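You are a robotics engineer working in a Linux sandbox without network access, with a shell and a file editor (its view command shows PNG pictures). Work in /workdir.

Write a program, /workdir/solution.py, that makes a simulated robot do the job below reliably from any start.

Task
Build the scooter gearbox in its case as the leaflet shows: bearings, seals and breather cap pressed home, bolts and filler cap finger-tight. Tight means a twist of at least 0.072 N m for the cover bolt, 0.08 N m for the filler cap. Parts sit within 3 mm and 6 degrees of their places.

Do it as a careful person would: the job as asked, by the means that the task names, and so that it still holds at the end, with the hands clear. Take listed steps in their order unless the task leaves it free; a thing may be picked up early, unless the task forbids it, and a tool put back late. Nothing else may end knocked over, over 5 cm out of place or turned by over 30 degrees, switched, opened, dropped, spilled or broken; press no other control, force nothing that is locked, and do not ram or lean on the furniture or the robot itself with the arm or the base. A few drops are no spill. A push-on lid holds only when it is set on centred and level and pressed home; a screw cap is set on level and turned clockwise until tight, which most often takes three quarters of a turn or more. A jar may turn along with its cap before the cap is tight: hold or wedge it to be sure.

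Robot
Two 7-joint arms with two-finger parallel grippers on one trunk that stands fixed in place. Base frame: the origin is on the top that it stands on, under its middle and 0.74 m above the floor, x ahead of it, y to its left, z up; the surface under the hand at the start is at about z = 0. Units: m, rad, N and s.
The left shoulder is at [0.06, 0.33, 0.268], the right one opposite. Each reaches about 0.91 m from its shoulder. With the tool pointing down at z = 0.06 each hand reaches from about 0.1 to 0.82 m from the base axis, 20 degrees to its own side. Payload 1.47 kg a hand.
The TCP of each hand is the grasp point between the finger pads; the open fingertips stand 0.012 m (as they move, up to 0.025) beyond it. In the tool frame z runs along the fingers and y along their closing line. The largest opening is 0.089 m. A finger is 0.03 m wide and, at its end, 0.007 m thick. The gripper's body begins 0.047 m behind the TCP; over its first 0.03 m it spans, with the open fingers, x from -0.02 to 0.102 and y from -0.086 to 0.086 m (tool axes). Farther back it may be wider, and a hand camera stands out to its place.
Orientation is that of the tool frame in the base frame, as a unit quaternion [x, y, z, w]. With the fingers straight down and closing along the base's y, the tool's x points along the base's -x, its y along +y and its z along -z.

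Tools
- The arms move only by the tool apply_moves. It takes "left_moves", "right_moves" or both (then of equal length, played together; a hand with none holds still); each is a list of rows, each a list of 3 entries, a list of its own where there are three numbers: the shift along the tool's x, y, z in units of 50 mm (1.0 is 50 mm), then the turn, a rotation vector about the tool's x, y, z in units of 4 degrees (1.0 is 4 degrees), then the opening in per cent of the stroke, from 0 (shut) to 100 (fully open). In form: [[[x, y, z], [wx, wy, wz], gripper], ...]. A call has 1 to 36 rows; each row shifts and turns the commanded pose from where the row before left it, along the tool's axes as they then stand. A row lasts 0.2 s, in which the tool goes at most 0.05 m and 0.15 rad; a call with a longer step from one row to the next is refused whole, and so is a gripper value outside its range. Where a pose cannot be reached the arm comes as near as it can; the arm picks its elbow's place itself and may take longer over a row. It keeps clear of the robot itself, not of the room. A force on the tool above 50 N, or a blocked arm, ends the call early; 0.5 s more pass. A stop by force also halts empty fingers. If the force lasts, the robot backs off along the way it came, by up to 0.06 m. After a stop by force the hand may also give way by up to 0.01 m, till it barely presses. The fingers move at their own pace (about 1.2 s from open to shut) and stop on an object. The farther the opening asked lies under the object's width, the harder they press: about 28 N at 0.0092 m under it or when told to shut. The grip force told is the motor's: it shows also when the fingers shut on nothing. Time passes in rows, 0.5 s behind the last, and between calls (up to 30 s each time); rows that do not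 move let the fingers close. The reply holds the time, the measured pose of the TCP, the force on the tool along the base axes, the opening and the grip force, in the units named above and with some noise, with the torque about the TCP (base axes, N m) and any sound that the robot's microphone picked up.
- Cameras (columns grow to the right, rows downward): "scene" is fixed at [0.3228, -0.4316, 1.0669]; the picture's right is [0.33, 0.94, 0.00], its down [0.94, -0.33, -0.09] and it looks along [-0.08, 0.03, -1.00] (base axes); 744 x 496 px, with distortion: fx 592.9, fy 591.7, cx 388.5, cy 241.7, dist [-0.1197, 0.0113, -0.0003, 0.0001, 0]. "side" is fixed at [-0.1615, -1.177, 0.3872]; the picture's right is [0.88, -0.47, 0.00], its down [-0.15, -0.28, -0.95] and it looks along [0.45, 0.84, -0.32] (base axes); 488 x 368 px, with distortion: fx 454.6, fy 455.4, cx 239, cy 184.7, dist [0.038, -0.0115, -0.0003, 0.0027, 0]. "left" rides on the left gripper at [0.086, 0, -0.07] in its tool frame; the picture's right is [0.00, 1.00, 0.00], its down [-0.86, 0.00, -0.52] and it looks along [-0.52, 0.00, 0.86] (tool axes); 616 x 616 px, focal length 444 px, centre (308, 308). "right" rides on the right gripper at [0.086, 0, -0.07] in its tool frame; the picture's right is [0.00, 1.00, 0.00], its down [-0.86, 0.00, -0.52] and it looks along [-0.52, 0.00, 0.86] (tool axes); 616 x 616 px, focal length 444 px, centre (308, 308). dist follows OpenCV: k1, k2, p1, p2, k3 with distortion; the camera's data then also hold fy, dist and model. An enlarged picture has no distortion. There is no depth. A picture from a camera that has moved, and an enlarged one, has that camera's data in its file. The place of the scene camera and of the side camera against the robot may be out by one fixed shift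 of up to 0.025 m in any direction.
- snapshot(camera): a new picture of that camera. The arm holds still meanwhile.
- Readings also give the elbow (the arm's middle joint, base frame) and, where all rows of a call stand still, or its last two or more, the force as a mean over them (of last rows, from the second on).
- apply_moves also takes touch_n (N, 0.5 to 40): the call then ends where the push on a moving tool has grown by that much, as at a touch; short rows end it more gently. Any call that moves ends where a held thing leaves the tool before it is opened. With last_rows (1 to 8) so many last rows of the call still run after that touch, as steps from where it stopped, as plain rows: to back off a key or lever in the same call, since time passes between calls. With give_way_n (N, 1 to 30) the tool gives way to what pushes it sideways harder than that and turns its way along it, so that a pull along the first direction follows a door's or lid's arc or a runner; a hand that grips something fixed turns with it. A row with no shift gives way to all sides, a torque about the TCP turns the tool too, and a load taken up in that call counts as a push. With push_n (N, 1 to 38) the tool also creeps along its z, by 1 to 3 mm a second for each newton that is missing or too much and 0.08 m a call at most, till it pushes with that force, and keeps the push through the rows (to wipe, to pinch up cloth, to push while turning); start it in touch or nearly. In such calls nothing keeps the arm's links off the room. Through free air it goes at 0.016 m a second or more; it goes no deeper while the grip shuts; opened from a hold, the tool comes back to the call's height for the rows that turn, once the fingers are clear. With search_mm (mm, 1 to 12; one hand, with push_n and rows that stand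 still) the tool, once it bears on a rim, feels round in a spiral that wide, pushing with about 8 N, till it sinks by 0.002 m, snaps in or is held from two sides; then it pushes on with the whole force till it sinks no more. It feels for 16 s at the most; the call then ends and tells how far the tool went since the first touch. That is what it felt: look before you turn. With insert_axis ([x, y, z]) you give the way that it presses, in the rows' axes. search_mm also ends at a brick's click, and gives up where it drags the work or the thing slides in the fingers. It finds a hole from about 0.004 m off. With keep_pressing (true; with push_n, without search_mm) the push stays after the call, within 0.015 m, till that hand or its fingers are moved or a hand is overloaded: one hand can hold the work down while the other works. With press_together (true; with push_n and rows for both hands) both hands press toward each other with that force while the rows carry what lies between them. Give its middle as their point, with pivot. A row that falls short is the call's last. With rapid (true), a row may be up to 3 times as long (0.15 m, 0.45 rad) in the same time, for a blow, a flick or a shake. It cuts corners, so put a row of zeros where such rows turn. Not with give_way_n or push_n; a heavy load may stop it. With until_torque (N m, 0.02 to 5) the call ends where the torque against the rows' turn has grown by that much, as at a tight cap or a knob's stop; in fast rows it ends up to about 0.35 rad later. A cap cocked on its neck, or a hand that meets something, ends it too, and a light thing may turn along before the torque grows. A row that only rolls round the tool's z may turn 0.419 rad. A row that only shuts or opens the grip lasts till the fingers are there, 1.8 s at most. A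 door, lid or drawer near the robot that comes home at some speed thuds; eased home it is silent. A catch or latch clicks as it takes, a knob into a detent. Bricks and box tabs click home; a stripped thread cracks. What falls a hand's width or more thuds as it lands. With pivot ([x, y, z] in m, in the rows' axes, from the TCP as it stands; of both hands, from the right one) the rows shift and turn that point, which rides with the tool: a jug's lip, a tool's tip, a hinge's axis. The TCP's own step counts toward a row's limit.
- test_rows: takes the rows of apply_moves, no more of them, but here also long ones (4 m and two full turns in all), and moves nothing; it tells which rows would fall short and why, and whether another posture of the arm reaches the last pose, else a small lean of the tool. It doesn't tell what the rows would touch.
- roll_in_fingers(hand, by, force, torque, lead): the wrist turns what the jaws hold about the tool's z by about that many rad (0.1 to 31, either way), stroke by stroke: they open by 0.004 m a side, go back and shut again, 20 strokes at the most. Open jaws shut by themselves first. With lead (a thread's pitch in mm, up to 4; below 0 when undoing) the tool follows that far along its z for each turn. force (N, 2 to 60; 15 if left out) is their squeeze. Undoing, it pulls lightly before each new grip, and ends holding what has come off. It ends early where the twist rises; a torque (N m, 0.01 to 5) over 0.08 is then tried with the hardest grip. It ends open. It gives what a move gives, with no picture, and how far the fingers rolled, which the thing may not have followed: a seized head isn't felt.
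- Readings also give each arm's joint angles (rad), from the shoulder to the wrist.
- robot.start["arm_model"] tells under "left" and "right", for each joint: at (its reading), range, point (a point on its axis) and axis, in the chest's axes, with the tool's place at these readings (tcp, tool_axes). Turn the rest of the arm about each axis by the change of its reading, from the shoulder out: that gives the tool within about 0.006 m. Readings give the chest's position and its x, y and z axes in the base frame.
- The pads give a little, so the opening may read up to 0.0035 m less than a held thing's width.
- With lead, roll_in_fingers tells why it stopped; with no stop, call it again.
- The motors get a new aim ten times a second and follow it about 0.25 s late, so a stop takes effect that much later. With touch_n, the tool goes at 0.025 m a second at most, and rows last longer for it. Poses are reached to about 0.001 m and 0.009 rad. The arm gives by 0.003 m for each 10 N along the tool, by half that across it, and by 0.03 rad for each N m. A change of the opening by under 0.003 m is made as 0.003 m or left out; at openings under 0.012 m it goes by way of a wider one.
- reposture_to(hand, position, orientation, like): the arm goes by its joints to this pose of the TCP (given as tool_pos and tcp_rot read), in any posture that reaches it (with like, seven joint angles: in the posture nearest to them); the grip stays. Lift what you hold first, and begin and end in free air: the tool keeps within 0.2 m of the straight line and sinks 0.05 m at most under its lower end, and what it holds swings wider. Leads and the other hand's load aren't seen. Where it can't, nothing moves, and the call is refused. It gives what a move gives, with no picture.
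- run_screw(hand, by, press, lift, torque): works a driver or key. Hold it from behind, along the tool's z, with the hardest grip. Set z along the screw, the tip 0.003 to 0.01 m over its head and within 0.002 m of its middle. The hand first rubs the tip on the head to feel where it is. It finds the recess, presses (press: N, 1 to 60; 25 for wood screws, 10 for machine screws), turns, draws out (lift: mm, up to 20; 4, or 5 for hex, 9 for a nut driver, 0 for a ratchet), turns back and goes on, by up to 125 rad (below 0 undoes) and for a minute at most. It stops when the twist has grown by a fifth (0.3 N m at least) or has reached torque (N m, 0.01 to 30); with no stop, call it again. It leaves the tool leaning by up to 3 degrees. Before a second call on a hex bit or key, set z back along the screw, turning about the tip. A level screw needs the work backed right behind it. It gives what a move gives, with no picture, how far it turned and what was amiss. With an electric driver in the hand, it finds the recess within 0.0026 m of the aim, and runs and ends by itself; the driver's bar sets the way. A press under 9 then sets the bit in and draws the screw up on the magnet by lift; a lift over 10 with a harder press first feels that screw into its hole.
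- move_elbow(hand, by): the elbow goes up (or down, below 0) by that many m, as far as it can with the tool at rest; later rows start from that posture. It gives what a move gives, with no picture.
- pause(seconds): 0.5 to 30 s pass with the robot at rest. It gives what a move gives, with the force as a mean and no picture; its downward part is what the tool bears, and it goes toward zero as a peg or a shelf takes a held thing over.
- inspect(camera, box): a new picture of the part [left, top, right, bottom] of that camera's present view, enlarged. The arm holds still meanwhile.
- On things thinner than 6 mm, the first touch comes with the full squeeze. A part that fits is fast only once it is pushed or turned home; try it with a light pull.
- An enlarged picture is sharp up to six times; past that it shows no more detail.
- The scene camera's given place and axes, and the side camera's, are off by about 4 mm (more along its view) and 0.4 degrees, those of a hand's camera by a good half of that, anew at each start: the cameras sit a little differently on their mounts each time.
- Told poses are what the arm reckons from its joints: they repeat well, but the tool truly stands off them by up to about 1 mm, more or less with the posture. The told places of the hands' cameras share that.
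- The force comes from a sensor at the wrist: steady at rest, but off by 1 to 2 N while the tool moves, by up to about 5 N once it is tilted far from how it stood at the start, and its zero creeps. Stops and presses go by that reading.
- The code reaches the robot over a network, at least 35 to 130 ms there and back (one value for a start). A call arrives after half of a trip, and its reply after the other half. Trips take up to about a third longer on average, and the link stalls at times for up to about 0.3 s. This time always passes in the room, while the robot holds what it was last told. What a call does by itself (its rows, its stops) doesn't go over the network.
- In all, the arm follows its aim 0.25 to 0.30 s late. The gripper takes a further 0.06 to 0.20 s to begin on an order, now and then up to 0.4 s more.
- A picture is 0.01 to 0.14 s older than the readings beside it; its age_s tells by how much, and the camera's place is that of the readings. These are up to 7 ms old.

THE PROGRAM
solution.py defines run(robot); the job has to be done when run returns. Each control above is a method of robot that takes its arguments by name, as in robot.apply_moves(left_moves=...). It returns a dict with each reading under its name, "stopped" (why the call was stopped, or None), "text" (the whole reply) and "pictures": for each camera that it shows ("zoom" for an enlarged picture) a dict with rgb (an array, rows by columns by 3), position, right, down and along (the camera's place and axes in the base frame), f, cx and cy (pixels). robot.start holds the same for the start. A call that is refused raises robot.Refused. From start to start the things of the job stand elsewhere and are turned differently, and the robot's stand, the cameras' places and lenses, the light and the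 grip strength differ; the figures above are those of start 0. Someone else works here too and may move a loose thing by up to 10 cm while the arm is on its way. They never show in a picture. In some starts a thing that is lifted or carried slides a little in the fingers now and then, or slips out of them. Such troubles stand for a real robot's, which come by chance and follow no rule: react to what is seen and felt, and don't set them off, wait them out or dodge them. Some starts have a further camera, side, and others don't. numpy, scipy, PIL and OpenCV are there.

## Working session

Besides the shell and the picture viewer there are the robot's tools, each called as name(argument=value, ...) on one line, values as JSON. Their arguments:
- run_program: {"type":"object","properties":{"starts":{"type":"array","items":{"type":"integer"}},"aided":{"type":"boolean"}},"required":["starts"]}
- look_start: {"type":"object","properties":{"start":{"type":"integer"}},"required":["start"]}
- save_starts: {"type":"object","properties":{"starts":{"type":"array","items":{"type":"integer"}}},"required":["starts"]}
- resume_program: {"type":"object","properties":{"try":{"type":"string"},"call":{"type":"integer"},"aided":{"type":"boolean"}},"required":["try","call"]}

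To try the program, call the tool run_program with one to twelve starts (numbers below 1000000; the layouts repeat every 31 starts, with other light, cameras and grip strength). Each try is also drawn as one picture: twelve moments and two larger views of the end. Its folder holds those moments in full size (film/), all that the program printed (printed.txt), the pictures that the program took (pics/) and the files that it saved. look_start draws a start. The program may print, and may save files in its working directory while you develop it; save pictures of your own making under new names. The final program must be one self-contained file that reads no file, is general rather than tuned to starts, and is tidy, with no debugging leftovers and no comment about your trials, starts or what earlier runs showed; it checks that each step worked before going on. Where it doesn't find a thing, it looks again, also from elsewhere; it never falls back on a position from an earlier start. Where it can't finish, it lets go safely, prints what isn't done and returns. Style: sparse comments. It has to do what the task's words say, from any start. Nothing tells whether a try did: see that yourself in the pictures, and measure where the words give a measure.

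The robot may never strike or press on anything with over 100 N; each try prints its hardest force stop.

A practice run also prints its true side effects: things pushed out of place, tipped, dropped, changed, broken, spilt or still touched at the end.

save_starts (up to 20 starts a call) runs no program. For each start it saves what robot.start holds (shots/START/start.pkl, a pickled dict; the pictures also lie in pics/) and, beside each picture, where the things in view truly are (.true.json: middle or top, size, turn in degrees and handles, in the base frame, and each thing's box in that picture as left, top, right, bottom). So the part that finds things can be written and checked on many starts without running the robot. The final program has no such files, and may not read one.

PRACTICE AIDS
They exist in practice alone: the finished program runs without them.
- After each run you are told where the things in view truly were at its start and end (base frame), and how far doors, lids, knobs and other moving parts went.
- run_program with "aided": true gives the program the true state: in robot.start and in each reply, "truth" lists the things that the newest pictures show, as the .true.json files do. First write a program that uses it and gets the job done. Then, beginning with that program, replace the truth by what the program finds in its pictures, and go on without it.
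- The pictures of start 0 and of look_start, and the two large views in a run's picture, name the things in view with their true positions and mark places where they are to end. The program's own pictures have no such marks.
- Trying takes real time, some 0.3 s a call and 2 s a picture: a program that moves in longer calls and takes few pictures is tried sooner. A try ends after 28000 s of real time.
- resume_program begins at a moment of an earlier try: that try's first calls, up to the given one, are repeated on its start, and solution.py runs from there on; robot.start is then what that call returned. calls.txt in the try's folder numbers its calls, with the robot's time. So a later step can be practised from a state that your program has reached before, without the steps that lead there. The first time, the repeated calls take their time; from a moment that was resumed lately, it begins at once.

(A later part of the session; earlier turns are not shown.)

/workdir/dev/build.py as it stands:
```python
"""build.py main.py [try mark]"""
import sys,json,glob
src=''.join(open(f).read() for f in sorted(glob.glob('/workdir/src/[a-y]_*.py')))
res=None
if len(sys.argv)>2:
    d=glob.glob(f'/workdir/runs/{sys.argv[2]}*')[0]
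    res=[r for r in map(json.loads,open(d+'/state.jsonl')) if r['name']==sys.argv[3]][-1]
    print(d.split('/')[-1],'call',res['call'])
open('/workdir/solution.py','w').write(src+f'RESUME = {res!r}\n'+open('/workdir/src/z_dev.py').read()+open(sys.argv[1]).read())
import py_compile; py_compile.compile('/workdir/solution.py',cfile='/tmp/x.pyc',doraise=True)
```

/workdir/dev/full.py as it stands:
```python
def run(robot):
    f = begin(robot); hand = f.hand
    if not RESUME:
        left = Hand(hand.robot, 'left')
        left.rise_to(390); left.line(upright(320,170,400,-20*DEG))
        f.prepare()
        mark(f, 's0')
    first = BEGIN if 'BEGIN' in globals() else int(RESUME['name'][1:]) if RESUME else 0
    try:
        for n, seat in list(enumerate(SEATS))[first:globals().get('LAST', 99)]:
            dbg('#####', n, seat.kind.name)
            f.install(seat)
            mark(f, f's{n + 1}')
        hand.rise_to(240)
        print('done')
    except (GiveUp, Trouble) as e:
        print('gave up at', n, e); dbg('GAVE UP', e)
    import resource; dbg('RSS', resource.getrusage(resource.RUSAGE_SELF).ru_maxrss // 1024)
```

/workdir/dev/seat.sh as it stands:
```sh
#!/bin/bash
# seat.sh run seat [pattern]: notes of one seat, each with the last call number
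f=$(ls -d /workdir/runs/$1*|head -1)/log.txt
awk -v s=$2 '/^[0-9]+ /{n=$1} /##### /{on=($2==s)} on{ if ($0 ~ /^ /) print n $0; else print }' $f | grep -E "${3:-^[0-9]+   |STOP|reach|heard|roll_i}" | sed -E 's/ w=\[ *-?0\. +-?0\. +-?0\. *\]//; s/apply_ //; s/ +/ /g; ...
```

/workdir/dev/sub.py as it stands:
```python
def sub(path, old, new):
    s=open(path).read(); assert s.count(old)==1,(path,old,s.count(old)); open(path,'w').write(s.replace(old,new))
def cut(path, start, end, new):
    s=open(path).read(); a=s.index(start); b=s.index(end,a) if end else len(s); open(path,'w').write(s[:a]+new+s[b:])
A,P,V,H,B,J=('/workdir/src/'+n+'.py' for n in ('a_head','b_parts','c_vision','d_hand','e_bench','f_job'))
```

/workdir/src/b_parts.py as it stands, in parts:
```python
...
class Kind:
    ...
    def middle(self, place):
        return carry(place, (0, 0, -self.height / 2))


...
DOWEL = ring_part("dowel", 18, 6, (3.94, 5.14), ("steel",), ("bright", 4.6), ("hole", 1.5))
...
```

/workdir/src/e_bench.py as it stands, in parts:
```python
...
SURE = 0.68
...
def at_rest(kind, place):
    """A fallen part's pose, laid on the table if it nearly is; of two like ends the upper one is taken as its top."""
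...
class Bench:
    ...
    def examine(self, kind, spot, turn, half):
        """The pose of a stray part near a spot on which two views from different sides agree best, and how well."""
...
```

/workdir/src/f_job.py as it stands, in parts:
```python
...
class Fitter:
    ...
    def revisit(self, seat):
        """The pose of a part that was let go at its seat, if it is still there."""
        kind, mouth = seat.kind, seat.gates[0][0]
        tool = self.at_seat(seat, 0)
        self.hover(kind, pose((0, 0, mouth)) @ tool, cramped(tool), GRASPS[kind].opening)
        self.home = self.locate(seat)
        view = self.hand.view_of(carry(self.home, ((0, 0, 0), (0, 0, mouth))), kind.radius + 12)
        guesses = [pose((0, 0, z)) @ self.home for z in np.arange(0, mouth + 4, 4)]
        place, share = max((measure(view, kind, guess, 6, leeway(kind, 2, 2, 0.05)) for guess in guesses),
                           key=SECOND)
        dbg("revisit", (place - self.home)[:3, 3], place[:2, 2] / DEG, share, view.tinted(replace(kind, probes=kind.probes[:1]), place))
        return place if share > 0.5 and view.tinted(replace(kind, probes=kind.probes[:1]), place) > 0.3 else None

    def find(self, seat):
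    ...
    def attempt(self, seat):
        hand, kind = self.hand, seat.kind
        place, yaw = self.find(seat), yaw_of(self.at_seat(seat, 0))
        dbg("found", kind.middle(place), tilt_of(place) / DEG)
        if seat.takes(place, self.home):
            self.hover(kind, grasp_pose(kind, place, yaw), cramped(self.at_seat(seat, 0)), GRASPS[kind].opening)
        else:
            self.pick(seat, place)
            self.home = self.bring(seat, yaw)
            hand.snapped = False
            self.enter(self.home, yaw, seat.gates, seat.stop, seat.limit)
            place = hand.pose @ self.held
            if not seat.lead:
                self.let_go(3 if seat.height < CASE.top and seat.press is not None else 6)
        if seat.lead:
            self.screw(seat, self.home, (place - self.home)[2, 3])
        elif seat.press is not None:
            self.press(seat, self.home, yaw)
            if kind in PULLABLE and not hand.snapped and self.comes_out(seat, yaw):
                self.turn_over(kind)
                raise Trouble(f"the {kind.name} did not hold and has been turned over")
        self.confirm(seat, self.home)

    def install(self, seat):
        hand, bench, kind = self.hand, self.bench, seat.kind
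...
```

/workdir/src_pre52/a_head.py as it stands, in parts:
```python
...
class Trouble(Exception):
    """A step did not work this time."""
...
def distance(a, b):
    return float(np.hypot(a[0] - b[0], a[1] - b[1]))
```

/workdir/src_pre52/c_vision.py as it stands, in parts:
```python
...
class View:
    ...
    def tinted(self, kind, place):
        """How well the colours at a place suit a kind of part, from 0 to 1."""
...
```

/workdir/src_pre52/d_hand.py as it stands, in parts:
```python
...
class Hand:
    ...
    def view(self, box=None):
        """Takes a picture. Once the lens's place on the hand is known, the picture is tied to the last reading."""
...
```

View /tmp/b.jpg

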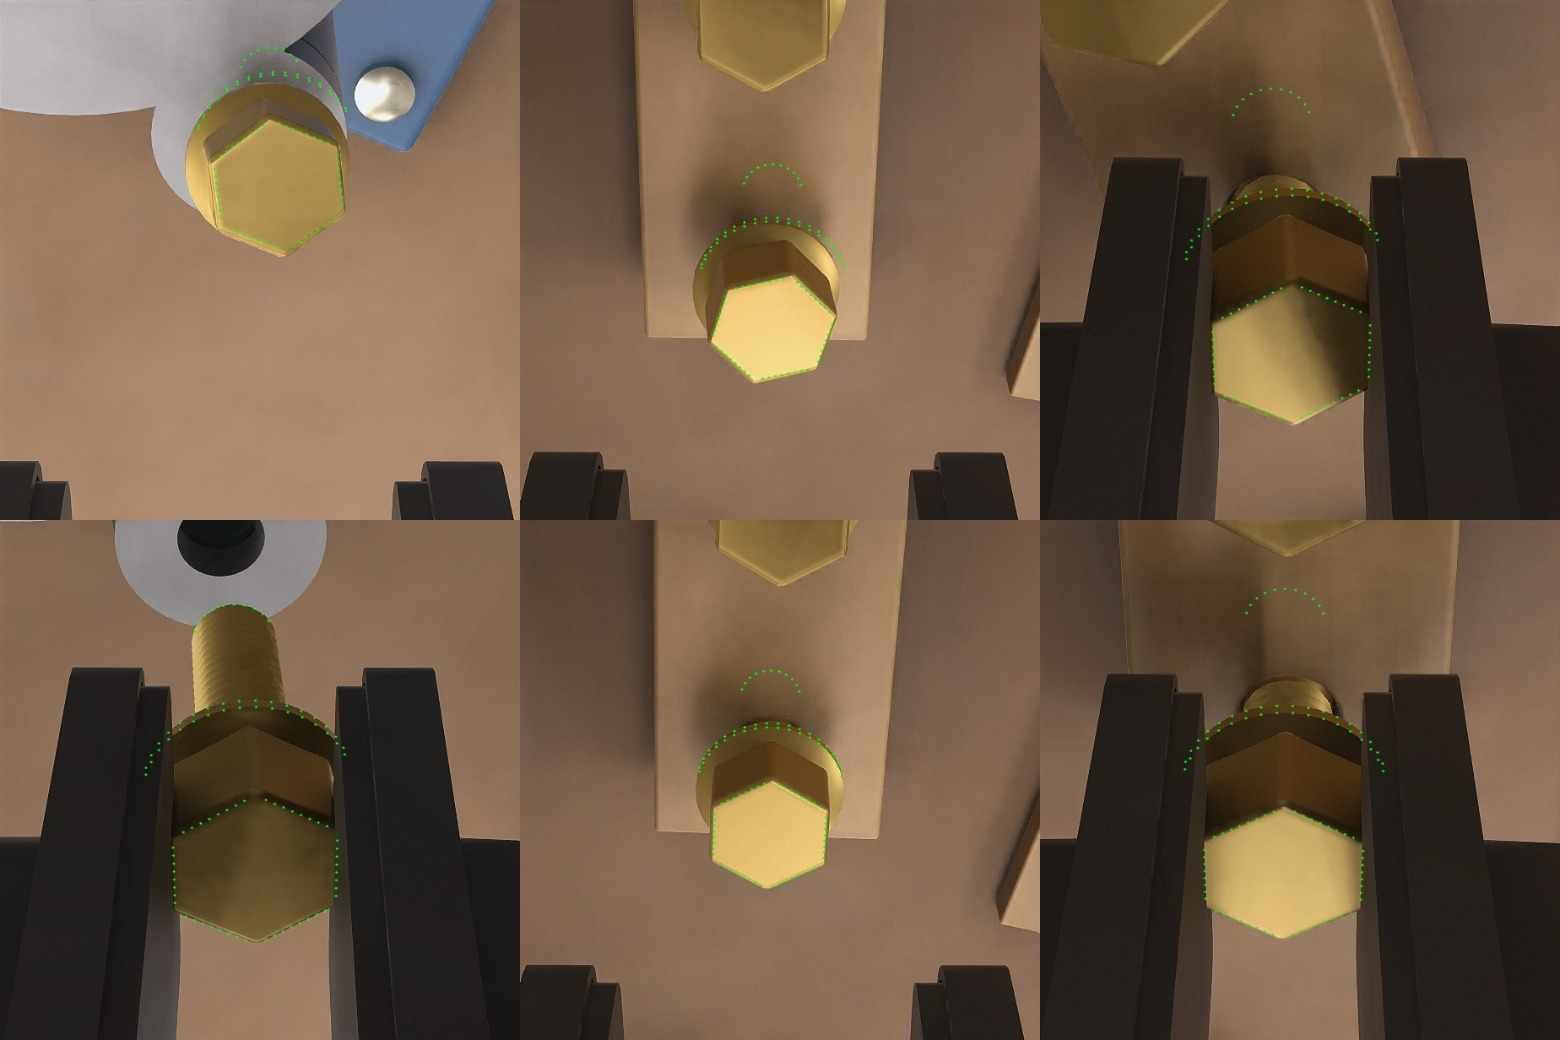

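```bash
cd /workdir && python - <<'E'
exec(open('/workdir/dev/sub.py').read())
sub(J,'''        return place if share > 0.5 and view.tinted(replace(kind, probes=kind.probes[:1]), place) > 0.3 else None
''','''        if share < 0.5 or view.tinted(replace(kind, probes=kind.probes[:1]), place) < 0.3:
            return None
        if kind.profile and distance(place[:3, 3], self.home[:3, 3]) > 2.5:
            score, leaning = self.bench.examine(kind, kind.middle(place)[:2], 80, 20)
            return at_rest(kind, leaning) if score > SURE else place
        return place
''')
sub(J,'"""The pose of a part that was let go at its seat, if it is still there."""','"""The pose of a part that left the fingers at its seat, if it is still there."""')
sub(J,'''                raise Trouble(f"the {kind.name} did not hold and has been turned over")
''','''                raise Trouble(f"the {kind.name} did not hold and has been turned over")
            if kind is not DOWEL and not hand.snapped:
                print(f"The {kind.name} is down in its seat, but was not heard to snap in.")
''')
E
python dev/build.py dev/full.py; rm -rf runs/051*/pics runs/051*/film
```

```text
(no output)
```

run_program(starts=[766,767,768,769,770,771,772,773,775,776,777,778])

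```text
start 766: the program ran to its end; ended at 1935 s after 1130 calls; force stops 0; side effects: none; picture: runs/053_start766/film.png
truly, at the start (base frame, m): input shaft middle [0.488, -0.353, 0.047], turned -102.0 degrees; countershaft middle [0.47, -0.436, 0.032], turned -102.0 degrees; output shaft middle [0.453, -0.519, 0.052], turned -102.0 degrees; final gear middle [0.298, -0.638, 0.011], turned -63.0 degrees; thrust washer middle [0.414, -0.585, 0.015], turned -81.0 degrees; hollow dowel middle [0.192, -0.731, 0.009], turned -110.0 degrees; hollow dowel middle [0.43, -0.701, 0.009], turned -68.0 degrees; case gasket middle [0.449, -0.138, 0.013], turned -89.0 degrees; gearbox cover middle [0.227, -0.177, 0.009], turned -79.0 degrees; small ball bearing middle [0.153, -0.611, 0.005], turned -58.0 degrees; medium ball bearing middle [0.164, -0.683, 0.006], turned -88.0 degrees; large ball bearing middle [0.144, -0.76, 0.006], turned -85.0 degrees; cover bolt middle [0.477, -0.652, 0.018], turned -85.0 degrees; cover bolt middle [0.48, -0.688, 0.018], turned -85.0 degrees; cover bolt middle [0.483, -0.724, 0.018], turned -85.0 degrees; cover bolt middle [0.486, -0.759, 0.018], turned -85.0 degrees
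truly, at the end (base frame, m): input shaft middle [0.29, -0.373, 0.059], turned -101.0 degrees; countershaft middle [0.29, -0.423, 0.045], turned -110.0 degrees; output shaft middle [0.29, -0.477, 0.066], turned -112.0 degrees; final gear middle [0.29, -0.477, 0.054], turned -41.0 degrees; thrust washer middle [0.29, -0.423, 0.059], turned -91.0 degrees; hollow dowel middle [0.348, -0.413, 0.065], turned -55.0 degrees; hollow dowel middle [0.229, -0.475, 0.065], turned -63.0 degrees; case gasket middle [0.289, -0.432, 0.065], turned -90.0 degrees; gearbox cover middle [0.289, -0.432, 0.074], turned -90.0 degrees; small ball bearing middle [0.29, -0.373, 0.021], turned 2.0 degrees; medium ball bearing middle [0.29, -0.423, 0.022], turned -37.0 degrees; large ball bearing middle [0.29, -0.477, 0.022], turned -36.0 degrees; cover bolt middle [0.255, -0.343, 0.064], turned 8.0 degrees; cover bolt middle [0.335, -0.518, 0.064], turned -50.0 degrees; cover bolt middle [0.245, -0.518, 0.064], turned -20.0 degrees; cover bolt middle [0.325, -0.343, 0.064], turned 42.0 degrees
the medium bearing does not go into its seat; starting over
the fingers missed the medium bearing; starting over
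done

start 767: the program ran to its end; ended at 2014 s after 1067 calls; force stops 0; side effects: none; picture: runs/053_start767/film.png
truly, at the start (base frame, m): input shaft middle [0.383, -0.315, 0.047], turned -76.0 degrees; countershaft middle [0.403, -0.398, 0.032], turned -76.0 degrees; output shaft middle [0.424, -0.48, 0.052], turned -76.0 degrees; final gear middle [0.25, -0.608, 0.011], turned -88.0 degrees; thrust washer middle [0.343, -0.591, 0.015], turned -74.0 degrees; hollow dowel middle [0.143, -0.632, 0.009], turned -65.0 degrees; hollow dowel middle [0.218, -0.686, 0.009], turned -116.0 degrees; case gasket middle [0.381, -0.162, 0.013], turned -91.0 degrees; gearbox cover middle [0.201, -0.139, 0.009], turned -76.0 degrees; small ball bearing middle [0.044, -0.538, 0.005], turned -51.0 degrees; medium ball bearing middle [0.171, -0.691, 0.006], turned -103.0 degrees; large ball bearing middle [0.085, -0.64, 0.006], turned -125.0 degrees; cover bolt middle [0.412, -0.635, 0.018], turned -73.0 degrees; cover bolt middle [0.422, -0.669, 0.018], turned -73.0 degrees; cover bolt middle [0.433, -0.704, 0.018], turned -73.0 degrees; cover bolt middle [0.444, -0.738, 0.018], turned -73.0 degrees
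truly, at the end (base frame, m): input shaft middle [0.24, -0.373, 0.059], turned -97.0 degrees; countershaft middle [0.24, -0.423, 0.045], turned -90.0 degrees; output shaft middle [0.24, -0.477, 0.066], turned -86.0 degrees; final gear middle [0.24, -0.477, 0.054], turned -70.0 degrees; thrust washer middle [0.24, -0.423, 0.059], turned -97.0 degrees; hollow dowel middle [0.298, -0.413, 0.065], turned -10.0 degrees; hollow dowel middle [0.179, -0.475, 0.065], turned -101.0 degrees; case gasket middle [0.239, -0.432, 0.065], turned -90.0 degrees; gearbox cover middle [0.238, -0.432, 0.074], turned -90.0 degrees; small ball bearing middle [0.24, -0.373, 0.021], turned 29.0 degrees; medium ball bearing middle [0.24, -0.423, 0.022], turned -53.0 degrees; large ball bearing middle [0.24, -0.477, 0.022], turned -76.0 degrees; cover bolt middle [0.205, -0.343, 0.064], turned -96.0 degrees; cover bolt middle [0.285, -0.518, 0.064], turned -131.0 degrees; cover bolt middle [0.195, -0.518, 0.064], turned -148.0 degrees; cover bolt middle [0.275, -0.343, 0.064], turned -140.0 degrees
the bolt hangs askew in the fingers; starting over
done

start 768: the program ran to its end; ended at 2321 s after 1283 calls; force stops 1, the hardest at 50 N; side effects: none; picture: runs/053_start768/film.png
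truly, at the start (base frame, m): input shaft middle [0.437, -0.337, 0.047], turned -81.0 degrees; countershaft middle [0.451, -0.421, 0.032], turned -81.0 degrees; output shaft middle [0.464, -0.505, 0.052], turned -81.0 degrees; final gear middle [0.294, -0.632, 0.011], turned -90.0 degrees; thrust washer middle [0.442, -0.58, 0.015], turned -92.0 degrees; hollow dowel middle [0.359, -0.716, 0.009], turned -74.0 degrees; hollow dowel middle [0.385, -0.611, 0.009], turned -71.0 degrees; case gasket middle [0.426, -0.142, 0.013], turned -92.0 degrees; gearbox cover middle [0.228, -0.167, 0.009], turned -110.0 degrees; small ball bearing middle [0.148, -0.599, 0.005], turned -81.0 degrees; medium ball bearing middle [0.127, -0.536, 0.006], turned -74.0 degrees; large ball bearing middle [0.088, -0.674, 0.006], turned -111.0 degrees; cover bolt middle [0.517, -0.656, 0.018], turned -113.0 degrees; cover bolt middle [0.503, -0.689, 0.018], turned -113.0 degrees; cover bolt middle [0.489, -0.722, 0.018], turned -113.0 degrees; cover bolt middle [0.475, -0.755, 0.018], turned -113.0 degrees
truly, at the end (base frame, m): input shaft middle [0.29, -0.373, 0.059], turned -89.0 degrees; countershaft middle [0.29, -0.423, 0.045], turned -90.0 degrees; output shaft middle [0.29, -0.477, 0.066], turned -91.0 degrees; final gear middle [0.29, -0.477, 0.054], turned -70.0 degrees; thrust washer middle [0.29, -0.423, 0.059], turned -96.0 degrees; hollow dowel middle [0.229, -0.475, 0.065], turned -59.0 degrees; hollow dowel middle [0.348, -0.413, 0.065], turned 14.0 degrees; case gasket middle [0.289, -0.432, 0.065], turned -90.0 degrees; gearbox cover middle [0.289, -0.432, 0.074], turned -90.0 degrees; small ball bearing middle [0.29, -0.373, 0.021], turned -51.0 degrees; medium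 ball bearing middle [0.29, -0.423, 0.022], turned -23.0 degrees; large ball bearing middle [0.29, -0.477, 0.022], turned -64.0 degrees; cover bolt middle [0.255, -0.343, 0.064], turned -34.0 degrees; cover bolt middle [0.335, -0.518, 0.064], turned 8.0 degrees; cover bolt middle [0.245, -0.518, 0.064], turned -18.0 degrees; cover bolt middle [0.325, -0.343, 0.064], turned -89.0 degrees
the large bearing does not go into its seat; starting over
the filler cap is no longer where it was; starting over
done

start 769: the program ran to its end; ended at 1824 s after 965 calls; force stops 0; side effects: none; picture: runs/053_start769/film.png
truly, at the start (base frame, m): input shaft middle [0.418, -0.358, 0.047], turned -103.0 degrees; countershaft middle [0.399, -0.441, 0.032], turned -103.0 degrees; output shaft middle [0.38, -0.524, 0.052], turned -103.0 degrees; final gear middle [0.26, -0.63, 0.011], turned -67.0 degrees; thrust washer middle [0.366, -0.603, 0.015], turned -95.0 degrees; hollow dowel middle [0.116, -0.607, 0.009], turned -106.0 degrees; hollow dowel middle [0.153, -0.75, 0.009], turned -120.0 degrees; case gasket middle [0.385, -0.145, 0.013], turned -90.0 degrees; gearbox cover middle [0.207, -0.137, 0.009], turned -101.0 degrees; small ball bearing middle [0.074, -0.546, 0.005], turned -74.0 degrees; medium ball bearing middle [0.115, -0.662, 0.006], turned -114.0 degrees; large ball bearing middle [0.043, -0.636, 0.006], turned -80.0 degrees; cover bolt middle [0.404, -0.657, 0.018], turned -87.0 degrees; cover bolt middle [0.406, -0.693, 0.018], turned -87.0 degrees; cover bolt middle [0.408, -0.729, 0.018], turned -87.0 degrees; cover bolt middle [0.409, -0.765, 0.018], turned -87.0 degrees
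truly, at the end (base frame, m): input shaft middle [0.24, -0.373, 0.059], turned -112.0 degrees; countershaft middle [0.24, -0.423, 0.045], turned -110.0 degrees; output shaft middle [0.24, -0.477, 0.066], turned -113.0 degrees; final gear middle [0.24, -0.477, 0.054], turned -50.0 degrees; thrust washer middle [0.24, -0.423, 0.059], turned -85.0 degrees; hollow dowel middle [0.298, -0.413, 0.065], turned -51.0 degrees; hollow dowel middle [0.179, -0.475, 0.065], turned -115.0 degrees; case gasket middle [0.239, -0.432, 0.065], turned -90.0 degrees; gearbox cover middle [0.239, -0.432, 0.074], turned -90.0 degrees; small ball bearing middle [0.24, -0.373, 0.021], turned -4.0 degrees; medium ball bearing middle [0.24, -0.423, 0.022], turned -64.0 degrees; large ball bearing middle [0.24, -0.477, 0.022], turned -31.0 degrees; cover bolt middle [0.205, -0.343, 0.064], turned -92.0 degrees; cover bolt middle [0.285, -0.518, 0.064], turned -52.0 degrees; cover bolt middle [0.195, -0.518, 0.064], turned -80.0 degrees; cover bolt middle [0.275, -0.343, 0.064], turned -179.0 degrees
done

start 770: the program ran to its end; ended at 1920 s after 1049 calls; force stops 0; side effects: none; picture: runs/053_start770/film.png
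truly, at the start (base frame, m): input shaft middle [0.476, -0.311, 0.047], turned -98.0 degrees; countershaft middle [0.464, -0.396, 0.032], turned -98.0 degrees; output shaft middle [0.452, -0.48, 0.052], turned -98.0 degrees; final gear middle [0.287, -0.617, 0.011], turned -76.0 degrees; thrust washer middle [0.425, -0.565, 0.015], turned -71.0 degrees; hollow dowel middle [0.22, -0.716, 0.009], turned -84.0 degrees; hollow dowel middle [0.269, -0.72, 0.009], turned -92.0 degrees; case gasket middle [0.446, -0.171, 0.013], turned -90.0 degrees; gearbox cover middle [0.175, -0.173, 0.009], turned -87.0 degrees; small ball bearing middle [0.153, -0.599, 0.005], turned -94.0 degrees; medium ball bearing middle [0.153, -0.67, 0.006], turned -58.0 degrees; large ball bearing middle [0.144, -0.751, 0.006], turned -116.0 degrees; cover bolt middle [0.468, -0.663, 0.018], turned -81.0 degrees; cover bolt middle [0.473, -0.698, 0.018], turned -81.0 degrees; cover bolt middle [0.479, -0.734, 0.018], turned -81.0 degrees; cover bolt middle [0.485, -0.769, 0.018], turned -81.0 degrees
truly, at the end (base frame, m): input shaft middle [0.29, -0.373, 0.059], turned -103.0 degrees; countershaft middle [0.29, -0.423, 0.045], turned -110.0 degrees; output shaft middle [0.29, -0.477, 0.066], turned -108.0 degrees; final gear middle [0.29, -0.477, 0.054], turned -60.0 degrees; thrust washer middle [0.29, -0.423, 0.059], turned -91.0 degrees; hollow dowel middle [0.348, -0.413, 0.065], turned -29.0 degrees; hollow dowel middle [0.229, -0.475, 0.065], turned -67.0 degrees; case gasket middle [0.289, -0.432, 0.065], turned -90.0 degrees; gearbox cover middle [0.289, -0.432, 0.074], turned -90.0 degrees; small ball bearing middle [0.29, -0.373, 0.021], turned -44.0 degrees; medium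 ball bearing middle [0.29, -0.423, 0.022], turned -10.0 degrees; large ball bearing middle [0.29, -0.477, 0.022], turned -64.0 degrees; cover bolt middle [0.255, -0.343, 0.064], turned -93.0 degrees; cover bolt middle [0.335, -0.518, 0.064], turned -48.0 degrees; cover bolt middle [0.245, -0.518, 0.064], turned -89.0 degrees; cover bolt middle [0.325, -0.343, 0.064], turned -13.0 degrees
the small bearing is no longer where it was; starting over
the input shaft is no longer where it was; starting over
done

start 771: the program ran to its end; ended at 2031 s after 1057 calls; force stops 0; side effects: none; picture: runs/053_start771/film.png
truly, at the start (base frame, m): input shaft middle [0.388, -0.339, 0.047], turned -93.0 degrees; countershaft middle [0.383, -0.424, 0.032], turned -93.0 degrees; output shaft middle [0.379, -0.509, 0.052], turned -93.0 degrees; final gear middle [0.232, -0.616, 0.011], turned -96.0 degrees; thrust washer middle [0.324, -0.587, 0.015], turned -73.0 degrees; hollow dowel middle [0.226, -0.704, 0.009], turned -85.0 degrees; hollow dowel middle [0.296, -0.715, 0.009], turned -69.0 degrees; case gasket middle [0.372, -0.163, 0.013], turned -87.0 degrees; gearbox cover middle [0.187, -0.166, 0.009], turned -74.0 degrees; small ball bearing middle [0.082, -0.499, 0.005], turned -98.0 degrees; medium ball bearing middle [0.054, -0.654, 0.006], turned -95.0 degrees; large ball bearing middle [0.163, -0.751, 0.006], turned -128.0 degrees; cover bolt middle [0.439, -0.6, 0.018], turned -98.0 degrees; cover bolt middle [0.434, -0.636, 0.018], turned -98.0 degrees; cover bolt middle [0.43, -0.672, 0.018], turned -98.0 degrees; cover bolt middle [0.425, -0.707, 0.018], turned -98.0 degrees
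truly, at the end (base frame, m): input shaft middle [0.24, -0.373, 0.059], turned -103.0 degrees; countershaft middle [0.24, -0.423, 0.045], turned -110.0 degrees; output shaft middle [0.24, -0.477, 0.066], turned -103.0 degrees; final gear middle [0.24, -0.477, 0.054], turned -79.0 degrees; thrust washer middle [0.24, -0.423, 0.059], turned -90.0 degrees; hollow dowel middle [0.298, -0.413, 0.065], turned -40.0 degrees; hollow dowel middle [0.179, -0.475, 0.065], turned -60.0 degrees; case gasket middle [0.239, -0.432, 0.065], turned -90.0 degrees; gearbox cover middle [0.239, -0.432, 0.074], turned -90.0 degrees; small ball bearing middle [0.24, -0.373, 0.021], turned -28.0 degrees; medium ball bearing middle [0.24, -0.423, 0.022], turned -37.0 degrees; large ball bearing middle [0.24, -0.477, 0.022], turned -90.0 degrees; cover bolt middle [0.205, -0.343, 0.064], turned -90.0 degrees; cover bolt middle [0.285, -0.518, 0.064], turned 9.0 degrees; cover bolt middle [0.195, -0.518, 0.064], turned 103.0 degrees; cover bolt middle [0.275, -0.343, 0.064], turned -9.0 degrees
the fingers missed the dowel; starting over
done

start 772: the program ran to its end; ended at 1939 s after 991 calls; force stops 0; side effects: none; picture: runs/053_start772/film.png
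truly, at the start (base frame, m): input shaft middle [0.401, -0.346, 0.047], turned -98.0 degrees; countershaft middle [0.39, -0.43, 0.032], turned -98.0 degrees; output shaft middle [0.379, -0.514, 0.052], turned -98.0 degrees; final gear middle [0.265, -0.648, 0.011], turned -89.0 degrees; thrust washer middle [0.356, -0.587, 0.015], turned -111.0 degrees; hollow dowel middle [0.192, -0.664, 0.009], turned -68.0 degrees; hollow dowel middle [0.311, -0.717, 0.009], turned -80.0 degrees; case gasket middle [0.383, -0.179, 0.013], turned -90.0 degrees; gearbox cover middle [0.189, -0.144, 0.009], turned -65.0 degrees; small ball bearing middle [0.072, -0.545, 0.005], turned -112.0 degrees; medium ball bearing middle [0.13, -0.696, 0.006], turned -57.0 degrees; large ball bearing middle [0.033, -0.652, 0.006], turned -88.0 degrees; cover bolt middle [0.43, -0.631, 0.018], turned -83.0 degrees; cover bolt middle [0.434, -0.667, 0.018], turned -83.0 degrees; cover bolt middle [0.439, -0.703, 0.018], turned -83.0 degrees; cover bolt middle [0.443, -0.738, 0.018], turned -83.0 degrees
truly, at the end (base frame, m): input shaft middle [0.24, -0.373, 0.059], turned -104.0 degrees; countershaft middle [0.24, -0.423, 0.045], turned -110.0 degrees; output shaft middle [0.24, -0.477, 0.066], turned -107.0 degrees; final gear middle [0.24, -0.477, 0.054], turned -70.0 degrees; thrust washer middle [0.24, -0.423, 0.059], turned -83.0 degrees; hollow dowel middle [0.298, -0.413, 0.065], turned -23.0 degrees; hollow dowel middle [0.179, -0.475, 0.065], turned -76.0 degrees; case gasket middle [0.239, -0.432, 0.065], turned -90.0 degrees; gearbox cover middle [0.239, -0.432, 0.074], turned -90.0 degrees; small ball bearing middle [0.24, -0.373, 0.021], turned -40.0 degrees; medium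 ball bearing middle [0.24, -0.423, 0.022], turned -8.0 degrees; large ball bearing middle [0.24, -0.477, 0.022], turned -29.0 degrees; cover bolt middle [0.205, -0.343, 0.064], turned -94.0 degrees; cover bolt middle [0.285, -0.518, 0.064], turned 11.0 degrees; cover bolt middle [0.195, -0.518, 0.064], turned -99.0 degrees; cover bolt middle [0.275, -0.343, 0.064], turned -149.0 degrees
done

start 773: the program ran to its end; ended at 2091 s after 1082 calls; force stops 0; side effects: none; picture: runs/053_start773/film.png
truly, at the start (base frame, m): input shaft middle [0.417, -0.342, 0.047], turned -89.0 degrees; countershaft middle [0.418, -0.427, 0.032], turned -89.0 degrees; output shaft middle [0.419, -0.512, 0.052], turned -89.0 degrees; final gear middle [0.255, -0.609, 0.011], turned -89.0 degrees; thrust washer middle [0.372, -0.575, 0.015], turned -85.0 degrees; hollow dowel middle [0.214, -0.676, 0.009], turned -115.0 degrees; hollow dowel middle [0.159, -0.632, 0.009], turned -51.0 degrees; case gasket middle [0.365, -0.145, 0.013], turned -94.0 degrees; gearbox cover middle [0.177, -0.158, 0.009], turned -103.0 degrees; small ball bearing middle [0.129, -0.47, 0.005], turned -89.0 degrees; medium ball bearing middle [0.111, -0.671, 0.006], turned -95.0 degrees; large ball bearing middle [0.142, -0.755, 0.006], turned -123.0 degrees; cover bolt middle [0.432, -0.592, 0.018], turned -94.0 degrees; cover bolt middle [0.429, -0.628, 0.018], turned -94.0 degrees; cover bolt middle [0.426, -0.664, 0.018], turned -94.0 degrees; cover bolt middle [0.424, -0.7, 0.018], turned -94.0 degrees
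truly, at the end (base frame, m): input shaft middle [0.24, -0.373, 0.059], turned -100.0 degrees; countershaft middle [0.24, -0.423, 0.045], turned -100.0 degrees; output shaft middle [0.24, -0.477, 0.066], turned -100.0 degrees; final gear middle [0.24, -0.477, 0.054], turned -70.0 degrees; thrust washer middle [0.24, -0.423, 0.059], turned -81.0 degrees; hollow dowel middle [0.179, -0.475, 0.065], turned -100.0 degrees; hollow dowel middle [0.298, -0.413, 0.065], turned 4.0 degrees; case gasket middle [0.239, -0.432, 0.065], turned -90.0 degrees; gearbox cover middle [0.238, -0.432, 0.074], turned -90.0 degrees; small ball bearing middle [0.24, -0.373, 0.021], turned -13.0 degrees; medium ball bearing middle [0.24, -0.423, 0.022], turned -43.0 degrees; large ball bearing middle [0.24, -0.477, 0.022], turned -84.0 degrees; cover bolt middle [0.205, -0.343, 0.064], turned -151.0 degrees; cover bolt middle [0.285, -0.518, 0.064], turned 111.0 degrees; cover bolt middle [0.195, -0.518, 0.064], turned 112.0 degrees; cover bolt middle [0.275, -0.343, 0.064], turned 141.0 degrees
the fingers missed the small bearing; starting over
the small bearing had to be set right; starting over
done

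start 775: the program ran to its end; ended at 1969 s after 1018 calls; force stops 0; side effects: none; picture: runs/053_start775/film.png
truly, at the start (base frame, m): input shaft middle [0.417, -0.317, 0.047], turned -87.0 degrees; countershaft middle [0.422, -0.402, 0.032], turned -87.0 degrees; output shaft middle [0.427, -0.486, 0.052], turned -87.0 degrees; final gear middle [0.273, -0.648, 0.011], turned -94.0 degrees; thrust washer middle [0.386, -0.597, 0.015], turned -106.0 degrees; hollow dowel middle [0.117, -0.6, 0.009], turned -68.0 degrees; hollow dowel middle [0.203, -0.604, 0.009], turned -57.0 degrees; case gasket middle [0.375, -0.154, 0.013], turned -97.0 degrees; gearbox cover middle [0.176, -0.138, 0.009], turned -68.0 degrees; small ball bearing middle [0.156, -0.641, 0.005], turned -98.0 degrees; medium ball bearing middle [0.157, -0.718, 0.006], turned -82.0 degrees; large ball bearing middle [0.07, -0.696, 0.006], turned -77.0 degrees; cover bolt middle [0.448, -0.548, 0.018], turned -88.0 degrees; cover bolt middle [0.45, -0.583, 0.018], turned -88.0 degrees; cover bolt middle [0.451, -0.619, 0.018], turned -88.0 degrees; cover bolt middle [0.453, -0.655, 0.018], turned -88.0 degrees
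truly, at the end (base frame, m): input shaft middle [0.24, -0.373, 0.059], turned -107.0 degrees; countershaft middle [0.24, -0.423, 0.045], turned -100.0 degrees; output shaft middle [0.24, -0.477, 0.066], turned -97.0 degrees; final gear middle [0.24, -0.477, 0.054], turned 180.0 degrees; thrust washer middle [0.24, -0.423, 0.059], turned -97.0 degrees; hollow dowel middle [0.298, -0.413, 0.065], turned -13.0 degrees; hollow dowel middle [0.179, -0.475, 0.065], turned -41.0 degrees; case gasket middle [0.239, -0.432, 0.065], turned -90.0 degrees; gearbox cover middle [0.239, -0.432, 0.074], turned -90.0 degrees; small ball bearing middle [0.24, -0.373, 0.021], turned -15.0 degrees; medium ball bearing middle [0.24, -0.423, 0.022], turned -33.0 degrees; large ball bearing middle [0.24, -0.477, 0.022], turned -33.0 degrees; cover bolt middle [0.205, -0.343, 0.064], turned 8.0 degrees; cover bolt middle [0.285, -0.518, 0.064], turned 11.0 degrees; cover bolt middle [0.195, -0.518, 0.064], turned -17.0 degrees; cover bolt middle [0.275, -0.343, 0.064], turned 36.0 degrees
the part slipped out of the fingers; starting over
done

start 776: the program ran to its end; ended at 1874 s after 961 calls; force stops 0; side effects: none; picture: runs/053_start776/film.png
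truly, at the start (base frame, m): input shaft middle [0.447, -0.351, 0.047], turned -98.0 degrees; countershaft middle [0.435, -0.435, 0.032], turned -98.0 degrees; output shaft middle [0.423, -0.519, 0.052], turned -98.0 degrees; final gear middle [0.32, -0.622, 0.011], turned -81.0 degrees; thrust washer middle [0.422, -0.604, 0.015], turned -97.0 degrees; hollow dowel middle [0.211, -0.712, 0.009], turned -81.0 degrees; hollow dowel middle [0.303, -0.702, 0.009], turned -112.0 degrees; case gasket middle [0.438, -0.191, 0.013], turned -89.0 degrees; gearbox cover middle [0.222, -0.161, 0.009], turned -57.0 degrees; small ball bearing middle [0.173, -0.603, 0.005], turned -121.0 degrees; medium ball bearing middle [0.108, -0.604, 0.006], turned -60.0 degrees; large ball bearing middle [0.147, -0.731, 0.006], turned -123.0 degrees; cover bolt middle [0.481, -0.64, 0.018], turned -83.0 degrees; cover bolt middle [0.485, -0.676, 0.018], turned -83.0 degrees; cover bolt middle [0.489, -0.712, 0.018], turned -83.0 degrees; cover bolt middle [0.493, -0.748, 0.018], turned -83.0 degrees
truly, at the end (base frame, m): input shaft middle [0.29, -0.373, 0.059], turned -107.0 degrees; countershaft middle [0.29, -0.423, 0.045], turned -100.0 degrees; output shaft middle [0.29, -0.477, 0.066], turned -98.0 degrees; final gear middle [0.29, -0.477, 0.054], turned -60.0 degrees; thrust washer middle [0.29, -0.423, 0.059], turned -90.0 degrees; hollow dowel middle [0.348, -0.413, 0.065], turned -26.0 degrees; hollow dowel middle [0.229, -0.475, 0.065], turned -97.0 degrees; case gasket middle [0.289, -0.432, 0.065], turned -90.0 degrees; gearbox cover middle [0.289, -0.432, 0.074], turned -90.0 degrees; small ball bearing middle [0.29, -0.373, 0.021], turned -62.0 degrees; medium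 ball bearing middle [0.29, -0.423, 0.022], turned 0.0 degrees; large ball bearing middle [0.29, -0.477, 0.022], turned -74.0 degrees; cover bolt middle [0.255, -0.343, 0.064], turned -33.0 degrees; cover bolt middle [0.335, -0.518, 0.064], turned -155.0 degrees; cover bolt middle [0.245, -0.518, 0.064], turned 149.0 degrees; cover bolt middle [0.325, -0.343, 0.064], turned 41.0 degrees
done

start 777: the program ran to its end; ended at 1899 s after 998 calls; force stops 0; side effects: none; picture: runs/053_start777/film.png
truly, at the start (base frame, m): input shaft middle [0.431, -0.323, 0.047], turned -94.0 degrees; countershaft middle [0.426, -0.408, 0.032], turned -94.0 degrees; output shaft middle [0.421, -0.493, 0.052], turned -94.0 degrees; final gear middle [0.282, -0.614, 0.011], turned -94.0 degrees; thrust washer middle [0.38, -0.594, 0.015], turned -106.0 degrees; hollow dowel middle [0.351, -0.709, 0.009], turned -114.0 degrees; hollow dowel middle [0.199, -0.616, 0.009], turned -100.0 degrees; case gasket middle [0.425, -0.153, 0.013], turned -99.0 degrees; gearbox cover middle [0.231, -0.172, 0.009], turned -77.0 degrees; small ball bearing middle [0.144, -0.549, 0.005], turned -109.0 degrees; medium ball bearing middle [0.18, -0.696, 0.006], turned -82.0 degrees; large ball bearing middle [0.122, -0.65, 0.006], turned -89.0 degrees; cover bolt middle [0.493, -0.612, 0.018], turned -101.0 degrees; cover bolt middle [0.486, -0.647, 0.018], turned -101.0 degrees; cover bolt middle [0.479, -0.682, 0.018], turned -101.0 degrees; cover bolt middle [0.472, -0.718, 0.018], turned -101.0 degrees
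truly, at the end (base frame, m): input shaft middle [0.29, -0.373, 0.059], turned -103.0 degrees; countershaft middle [0.29, -0.423, 0.045], turned -100.0 degrees; output shaft middle [0.29, -0.477, 0.066], turned -103.0 degrees; final gear middle [0.29, -0.477, 0.054], turned -79.0 degrees; thrust washer middle [0.29, -0.423, 0.059], turned -83.0 degrees; hollow dowel middle [0.229, -0.475, 0.065], turned -103.0 degrees; hollow dowel middle [0.348, -0.413, 0.065], turned -55.0 degrees; case gasket middle [0.288, -0.432, 0.065], turned -90.0 degrees; gearbox cover middle [0.289, -0.432, 0.074], turned -90.0 degrees; small ball bearing middle [0.29, -0.373, 0.021], turned -48.0 degrees; medium ball bearing middle [0.29, -0.423, 0.022], turned -33.0 degrees; large ball bearing middle [0.29, -0.477, 0.022], turned -39.0 degrees; cover bolt middle [0.255, -0.343, 0.064], turned 62.0 degrees; cover bolt middle [0.335, -0.518, 0.064], turned -82.0 degrees; cover bolt middle [0.245, -0.518, 0.064], turned -79.0 degrees; cover bolt middle [0.325, -0.343, 0.064], turned -24.0 degrees
the fingers missed the dowel; starting over
done

start 778: the program ran to its end; ended at 1974 s after 1026 calls; force stops 0; side effects: none; picture: runs/053_start778/film.png
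truly, at the start (base frame, m): input shaft middle [0.426, -0.343, 0.047], turned -90.0 degrees; countershaft middle [0.427, -0.428, 0.032], turned -90.0 degrees; output shaft middle [0.427, -0.513, 0.052], turned -90.0 degrees; final gear middle [0.233, -0.627, 0.011], turned -90.0 degrees; thrust washer middle [0.337, -0.602, 0.015], turned -90.0 degrees; hollow dowel middle [0.122, -0.721, 0.009], turned -57.0 degrees; hollow dowel middle [0.39, -0.665, 0.009], turned -106.0 degrees; case gasket middle [0.388, -0.173, 0.013], turned -90.0 degrees; gearbox cover middle [0.156, -0.135, 0.009], turned -108.0 degrees; small ball bearing middle [0.108, -0.505, 0.005], turned -106.0 degrees; medium ball bearing middle [0.06, -0.588, 0.006], turned -86.0 degrees; large ball bearing middle [0.014, -0.686, 0.006], turned -63.0 degrees; cover bolt middle [0.451, -0.576, 0.018], turned -96.0 degrees; cover bolt middle [0.447, -0.612, 0.018], turned -96.0 degrees; cover bolt middle [0.444, -0.648, 0.018], turned -96.0 degrees; cover bolt middle [0.44, -0.683, 0.018], turned -96.0 degrees
truly, at the end (base frame, m): input shaft middle [0.24, -0.373, 0.059], turned -100.0 degrees; countershaft middle [0.24, -0.423, 0.045], turned -90.0 degrees; output shaft middle [0.24, -0.477, 0.066], turned -100.0 degrees; final gear middle [0.24, -0.477, 0.054], turned -71.0 degrees; thrust washer middle [0.241, -0.423, 0.059], turned -98.0 degrees; hollow dowel middle [0.298, -0.413, 0.065], turned 8.0 degrees; hollow dowel middle [0.179, -0.475, 0.065], turned -81.0 degrees; case gasket middle [0.239, -0.432, 0.065], turned -90.0 degrees; gearbox cover middle [0.239, -0.432, 0.074], turned -90.0 degrees; small ball bearing middle [0.24, -0.373, 0.021], turned -45.0 degrees; medium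 ball bearing middle [0.24, -0.423, 0.022], turned -26.0 degrees; large ball bearing middle [0.24, -0.477, 0.022], turned -3.0 degrees; cover bolt middle [0.205, -0.343, 0.064], turned -90.0 degrees; cover bolt middle [0.285, -0.518, 0.064], turned 12.0 degrees; cover bolt middle [0.195, -0.518, 0.064], turned -21.0 degrees; cover bolt middle [0.275, -0.343, 0.064], turned 42.0 degrees
done
```

```bash
cd /workdir; python dev/sum.py 053 330; cat > dev/check.py <<'E'
"""check.py runprefix: snaps, final twists and sightings of each try"""
import sys,glob,re
import numpy as np
for d in sorted(glob.glob(f'/workdir/runs/{sys.argv[1]}*')):
    s=None; snap=set(); tw={}; si={}; feds={}
    for l in open(d+'/log.txt'):
        if '#####' in l: s=int(l.split()[1])
        if 'heard' in l and 'snap' in l: snap.add(s)
        if 'heard' in l and ('crack' in l): print('CRACK',d,s)
        v=lambda: [float(x) for x in re.findall(r'-?\d+\.?\d*(?:e-?\d+)?',l)]
        if l.startswith('   twists'): tw[s]=min(v()[-3:])
        if l.startswith('   fed'): feds[s]=feds.get(s,0)+1
        if l.startswith('   sight '): si[s]=v()
    worst=max(si,key=lambda k:np.hypot(*si[k][3:5])); high=max(si,key=lambda k:abs(si[k][2])); low=min(si,key=lambda k:si[k][5])
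    base={5:2,6:3,11:3,12:2,13:2,14:2,15:2,16:2,17:2}
    print(d.split('start')[1],'snaps',sorted(snap),'tw',list(tw.values()),f'tilt {worst}:{np.hypot(*si[worst][3:5]):.1f} z {high}:{si[high][2]:.1f} share {low}:{si[low][5]:.2f}','extra feeds',{k:n-base.get(k,1) for k,n in feds.items() if n>base.get(k,1)})
E
python dev/check.py 053
```

```text
766 1 medium bearing 89+235 noenter (164,-682,5|0) miss (97,-635,6|0)  
767 12 bolt 560+126 askew (411,-635,18|0)  
768 2 large bearing 128+246 noenter (88,-675,6|0)  
768 19 filler cap 1204+76 gone (174,-694,10|0)  
770 0 small bearing 51+73 gone (174,-520,5|0)  
770 4 input shaft 255+75 gone (476,-312,47|0)  
771 9 dowel 412+88 miss (251,-626,9|0)  
773 0 small bearing 52+145 miss (78,-442,5|0) right (110,-580,5|0)  
775 6 final gear 275+74 slip (273,-648,11|0)  
777 9 dowel 390+82 miss (264,-762,9|0)  
766 snaps [0, 1, 2, 16, 17, 18] tw [0.14, 0.14, 0.13, 0.13, 0.13] tilt 16:1.2 z 17:8.8 share 16:0.59 extra feeds {1: 12}
767 snaps [0, 1, 2, 16, 17, 18] tw [0.17, 0.13, 0.12, 0.15, 0.15] tilt 15:2.2 z 17:2.0 share 16:0.61 extra feeds {2: 1, 12: 2}
768 snaps [0, 1, 2, 16, 17, 18] tw [0.16, 0.14, 0.14, 0.17, 0.29] tilt 12:1.7 z 12:2.1 share 16:0.61 extra feeds {2: 12}
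769 snaps [0, 1, 2, 16, 17, 18] tw [0.14, 0.13, 0.14, 0.16, 0.15] tilt 12:1.8 z 17:2.4 share 16:0.58 extra feeds {}
770 snaps [0, 1, 2, 16, 17, 18] tw [0.12, 0.14, 0.15, 0.17, 0.14] tilt 12:1.8 z 17:8.2 share 16:0.56 extra feeds {2: 1}
771 snaps [0, 1, 2, 16, 17, 18] tw [0.15, 0.14, 0.14, 0.14, 0.15] tilt 12:1.9 z 14:2.3 share 16:0.63 extra feeds {}
772 snaps [0, 1, 2, 16, 17, 18] tw [0.13, 0.14, 0.17, 0.14, 0.14] tilt 12:1.5 z 17:1.6 share 16:0.62 extra feeds {}
773 snaps [0, 1, 2, 16, 17, 18] tw [0.13, 0.14, 0.13, 0.19, 0.13] tilt 15:3.2 z 17:1.9 share 16:0.59 extra feeds {0: 1}
775 snaps [0, 1, 2, 16, 17, 18] tw [0.15, 0.14, 0.12, 0.13, 0.13] tilt 17:1.5 z 17:1.9 share 16:0.63 extra feeds {}
776 snaps [0, 1, 2, 16, 17, 18] tw [0.13, 0.13, 0.13, 0.14, 0.16] tilt 15:1.6 z 17:1.9 share 16:0.62 extra feeds {}
777 snaps [0, 1, 2, 16, 17, 18] tw [0.17, 0.14, 0.14, 0.14, 0.26] tilt 17:1.5 z 17:1.9 share 16:0.63 extra feeds {1: 1}
778 snaps [0, 1, 2, 16, 17, 18] tw [0.14, 0.14, 0.13, 0.16, 0.14] tilt 12:2.4 z 12:2.4 share 16:0.55 extra feeds {}
```

```bash
cd /workdir && W=150 dev/seat.sh 053_start766 1 | grep -v "sighting\|lined" | head -42;  W=150 dev/seat.sh 053_start768 2 | grep -v "sighting\|lined" | head -14
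```

```text
89 ##### 1 medium bearing
89 found [164.26 -683.21 5.5 ] 0.00
89 usual 15 0.00
93 look medium bearing [0.04 1.26 -0.02] -0.02 0.24 0.98
96 grip 34.30 [-0.2 -0.27 -0.31] [0. -0.3 0.4]
97 ref [-0.32 -0.07 18.02] [-0.08 -0. 18.02] [0.06 -0. 17.87] [0.14 -0.12] 0.98 0.98
98 carry [31. 31. 31. 31. 31. 78. 78. 78. 78. 78. 78. 78.] -14.48
100 hold [-0.08 -0. 18.02] [0.01 0. -0.01] 0.00 [0.16 -0.12] 1.00
101 locate [-0.46 -0.28 0.06] -0.12 0.70
103 hold [-0.08 0. 18.02] [0.01 0. -0. ] -0.01 [0.13 -0.11] 1.00
104 locate [-0.24 -0.48 0.46] -0.13 0.74
109 fed 6.73 [-3.1 0.8 6.7]
112 hold [-0.08 0.01 18.02] [-0.04 0.01 -0.03] 0.05 [-0.21 0.04] 1.00
117 fed 6.77 [-2.9 -0.2 6.7]
120 hold [-0.11 0.01 17.98] [-0.03 0.01 -0.07] 0.07 [-0.13 0.24] 1.00
130 fed 6.02 [-3.8 2.5 9.3]
133 wide 0.52 1.00
133 hold [-0.16 0.03 17.94] [-0.5 0.05 -0.09] 0.42 [-6.71 1.3 ] 1.00
140 fed 5.10 [-1. 3.2 8.8]
143 hold [-0.66 0.08 17.85] [-0.31 0.02 -0.05] 0.26 [-10.52 1.55] 1.00
150 fed 7.25 [-3.8 1.5 9.3]
153 hold [-0.84 0.09 17.67] [-0.2 0.02 0.05] 0.11 [-10.95 1.88] 1.00
157 fed 7.58 [-1.7 0.1 6.3]
160 hold [-0.92 0.12 17.6 ] [-0.08 -0. 0.08] -0.01 [-10.04 1.81] 1.00
168 fed 7.79 [-1.1 1.6 6.2]
171 hold [-0.92 0.11 17.6 ] [-0.09 -0. 0.06] 0.02 [-10.31 1.77] 1.00
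177 fed 7.65 [-1.5 1.2 6.5]
180 hold [-0.93 0.11 17.58] [-0.08 0. 0.08] 0.00 [-10.28 1.74] 0.99
193 fed 7.75 [-3.4 2.3 10.2]
196 hold [-0.93 0.11 17.58] [-0.11 0. 0.07] 0.03 [-10.73 1.8 ] 0.99
201 fed 7.88 [-3. 1.8 9.4]
204 hold [-0.96 0.11 17.56] [-0.07 -0. 0.07] -0.00 [-10.44 1.76] 0.99
210 fed 7.57 [-0.8 1.3 10.3]
213 hold [-0.96 0.11 17.56] [-0.15 -0.03 -0.1 ] 0.18 [-11.22 1.26] 1.00
213 TROUBLE the medium bearing does not go into its seat
214 carry [77. 77. 77. 78. 78. 78. 78. 78. 78. 78. 78. 78.] 1.02
216 hold [-1.09 0.08 17.43] [-0.03 -0.01 0.03] 0.00 [-11.22 1.26] 0.98
238 fed -0.16 [-0.2 1.9 6.1]
242 found [164.3 -681.93 5.48] 0.24
242 usual 15 0.24
246 look medium bearing [-2.49 -0.8 -0.13] -0.15 0.21 0.98
249 grip 0.00 [-0.1 0.13 0.02] [0.1 -0.2 -0.1]
128 ##### 2 large bearing
128 found [86.59 -672.35 6. ] 0.00
128 usual 15 0.00
134 look large bearing [1.4 -2.21 0. ] 0.00 0.13 0.94
137 grip 39.10 [-0.5 -0.15 0.47] [0. 0.5 0.2]
138 ref [-0.47 -0.21 18. ] [-0.7 0.02 17.98] [-0.39 0.01 17.65] [-0.02 -0.09] 0.97 0.98
139 carry [31. 31. 31. 31. 31. 31. 78. 78. 78. 78. 78.] -15.85
141 hold [-0.7 0.02 17.98] [0.06 0. -0.04] -0.01 [-0.06 -0.08] 1.00
142 locate [0.26 0.08 0.33] -0.09 0.81
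144 hold [-0.69 0.03 17.99] [0.04 0. -0.04] -0.00 [-0.05 -0.07] 0.98
145 locate [0.4 -0.19 0.54] -0.03 0.80
153 fed 6.40 [-3.6 2.7 8.9]
156 hold [-0.69 0.03 17.99] [0.08 0.03 -0.18] 0.07 [-0.12 0.35] 0.98
163 fed 5.15 [-3. -0.5 7.5]
```

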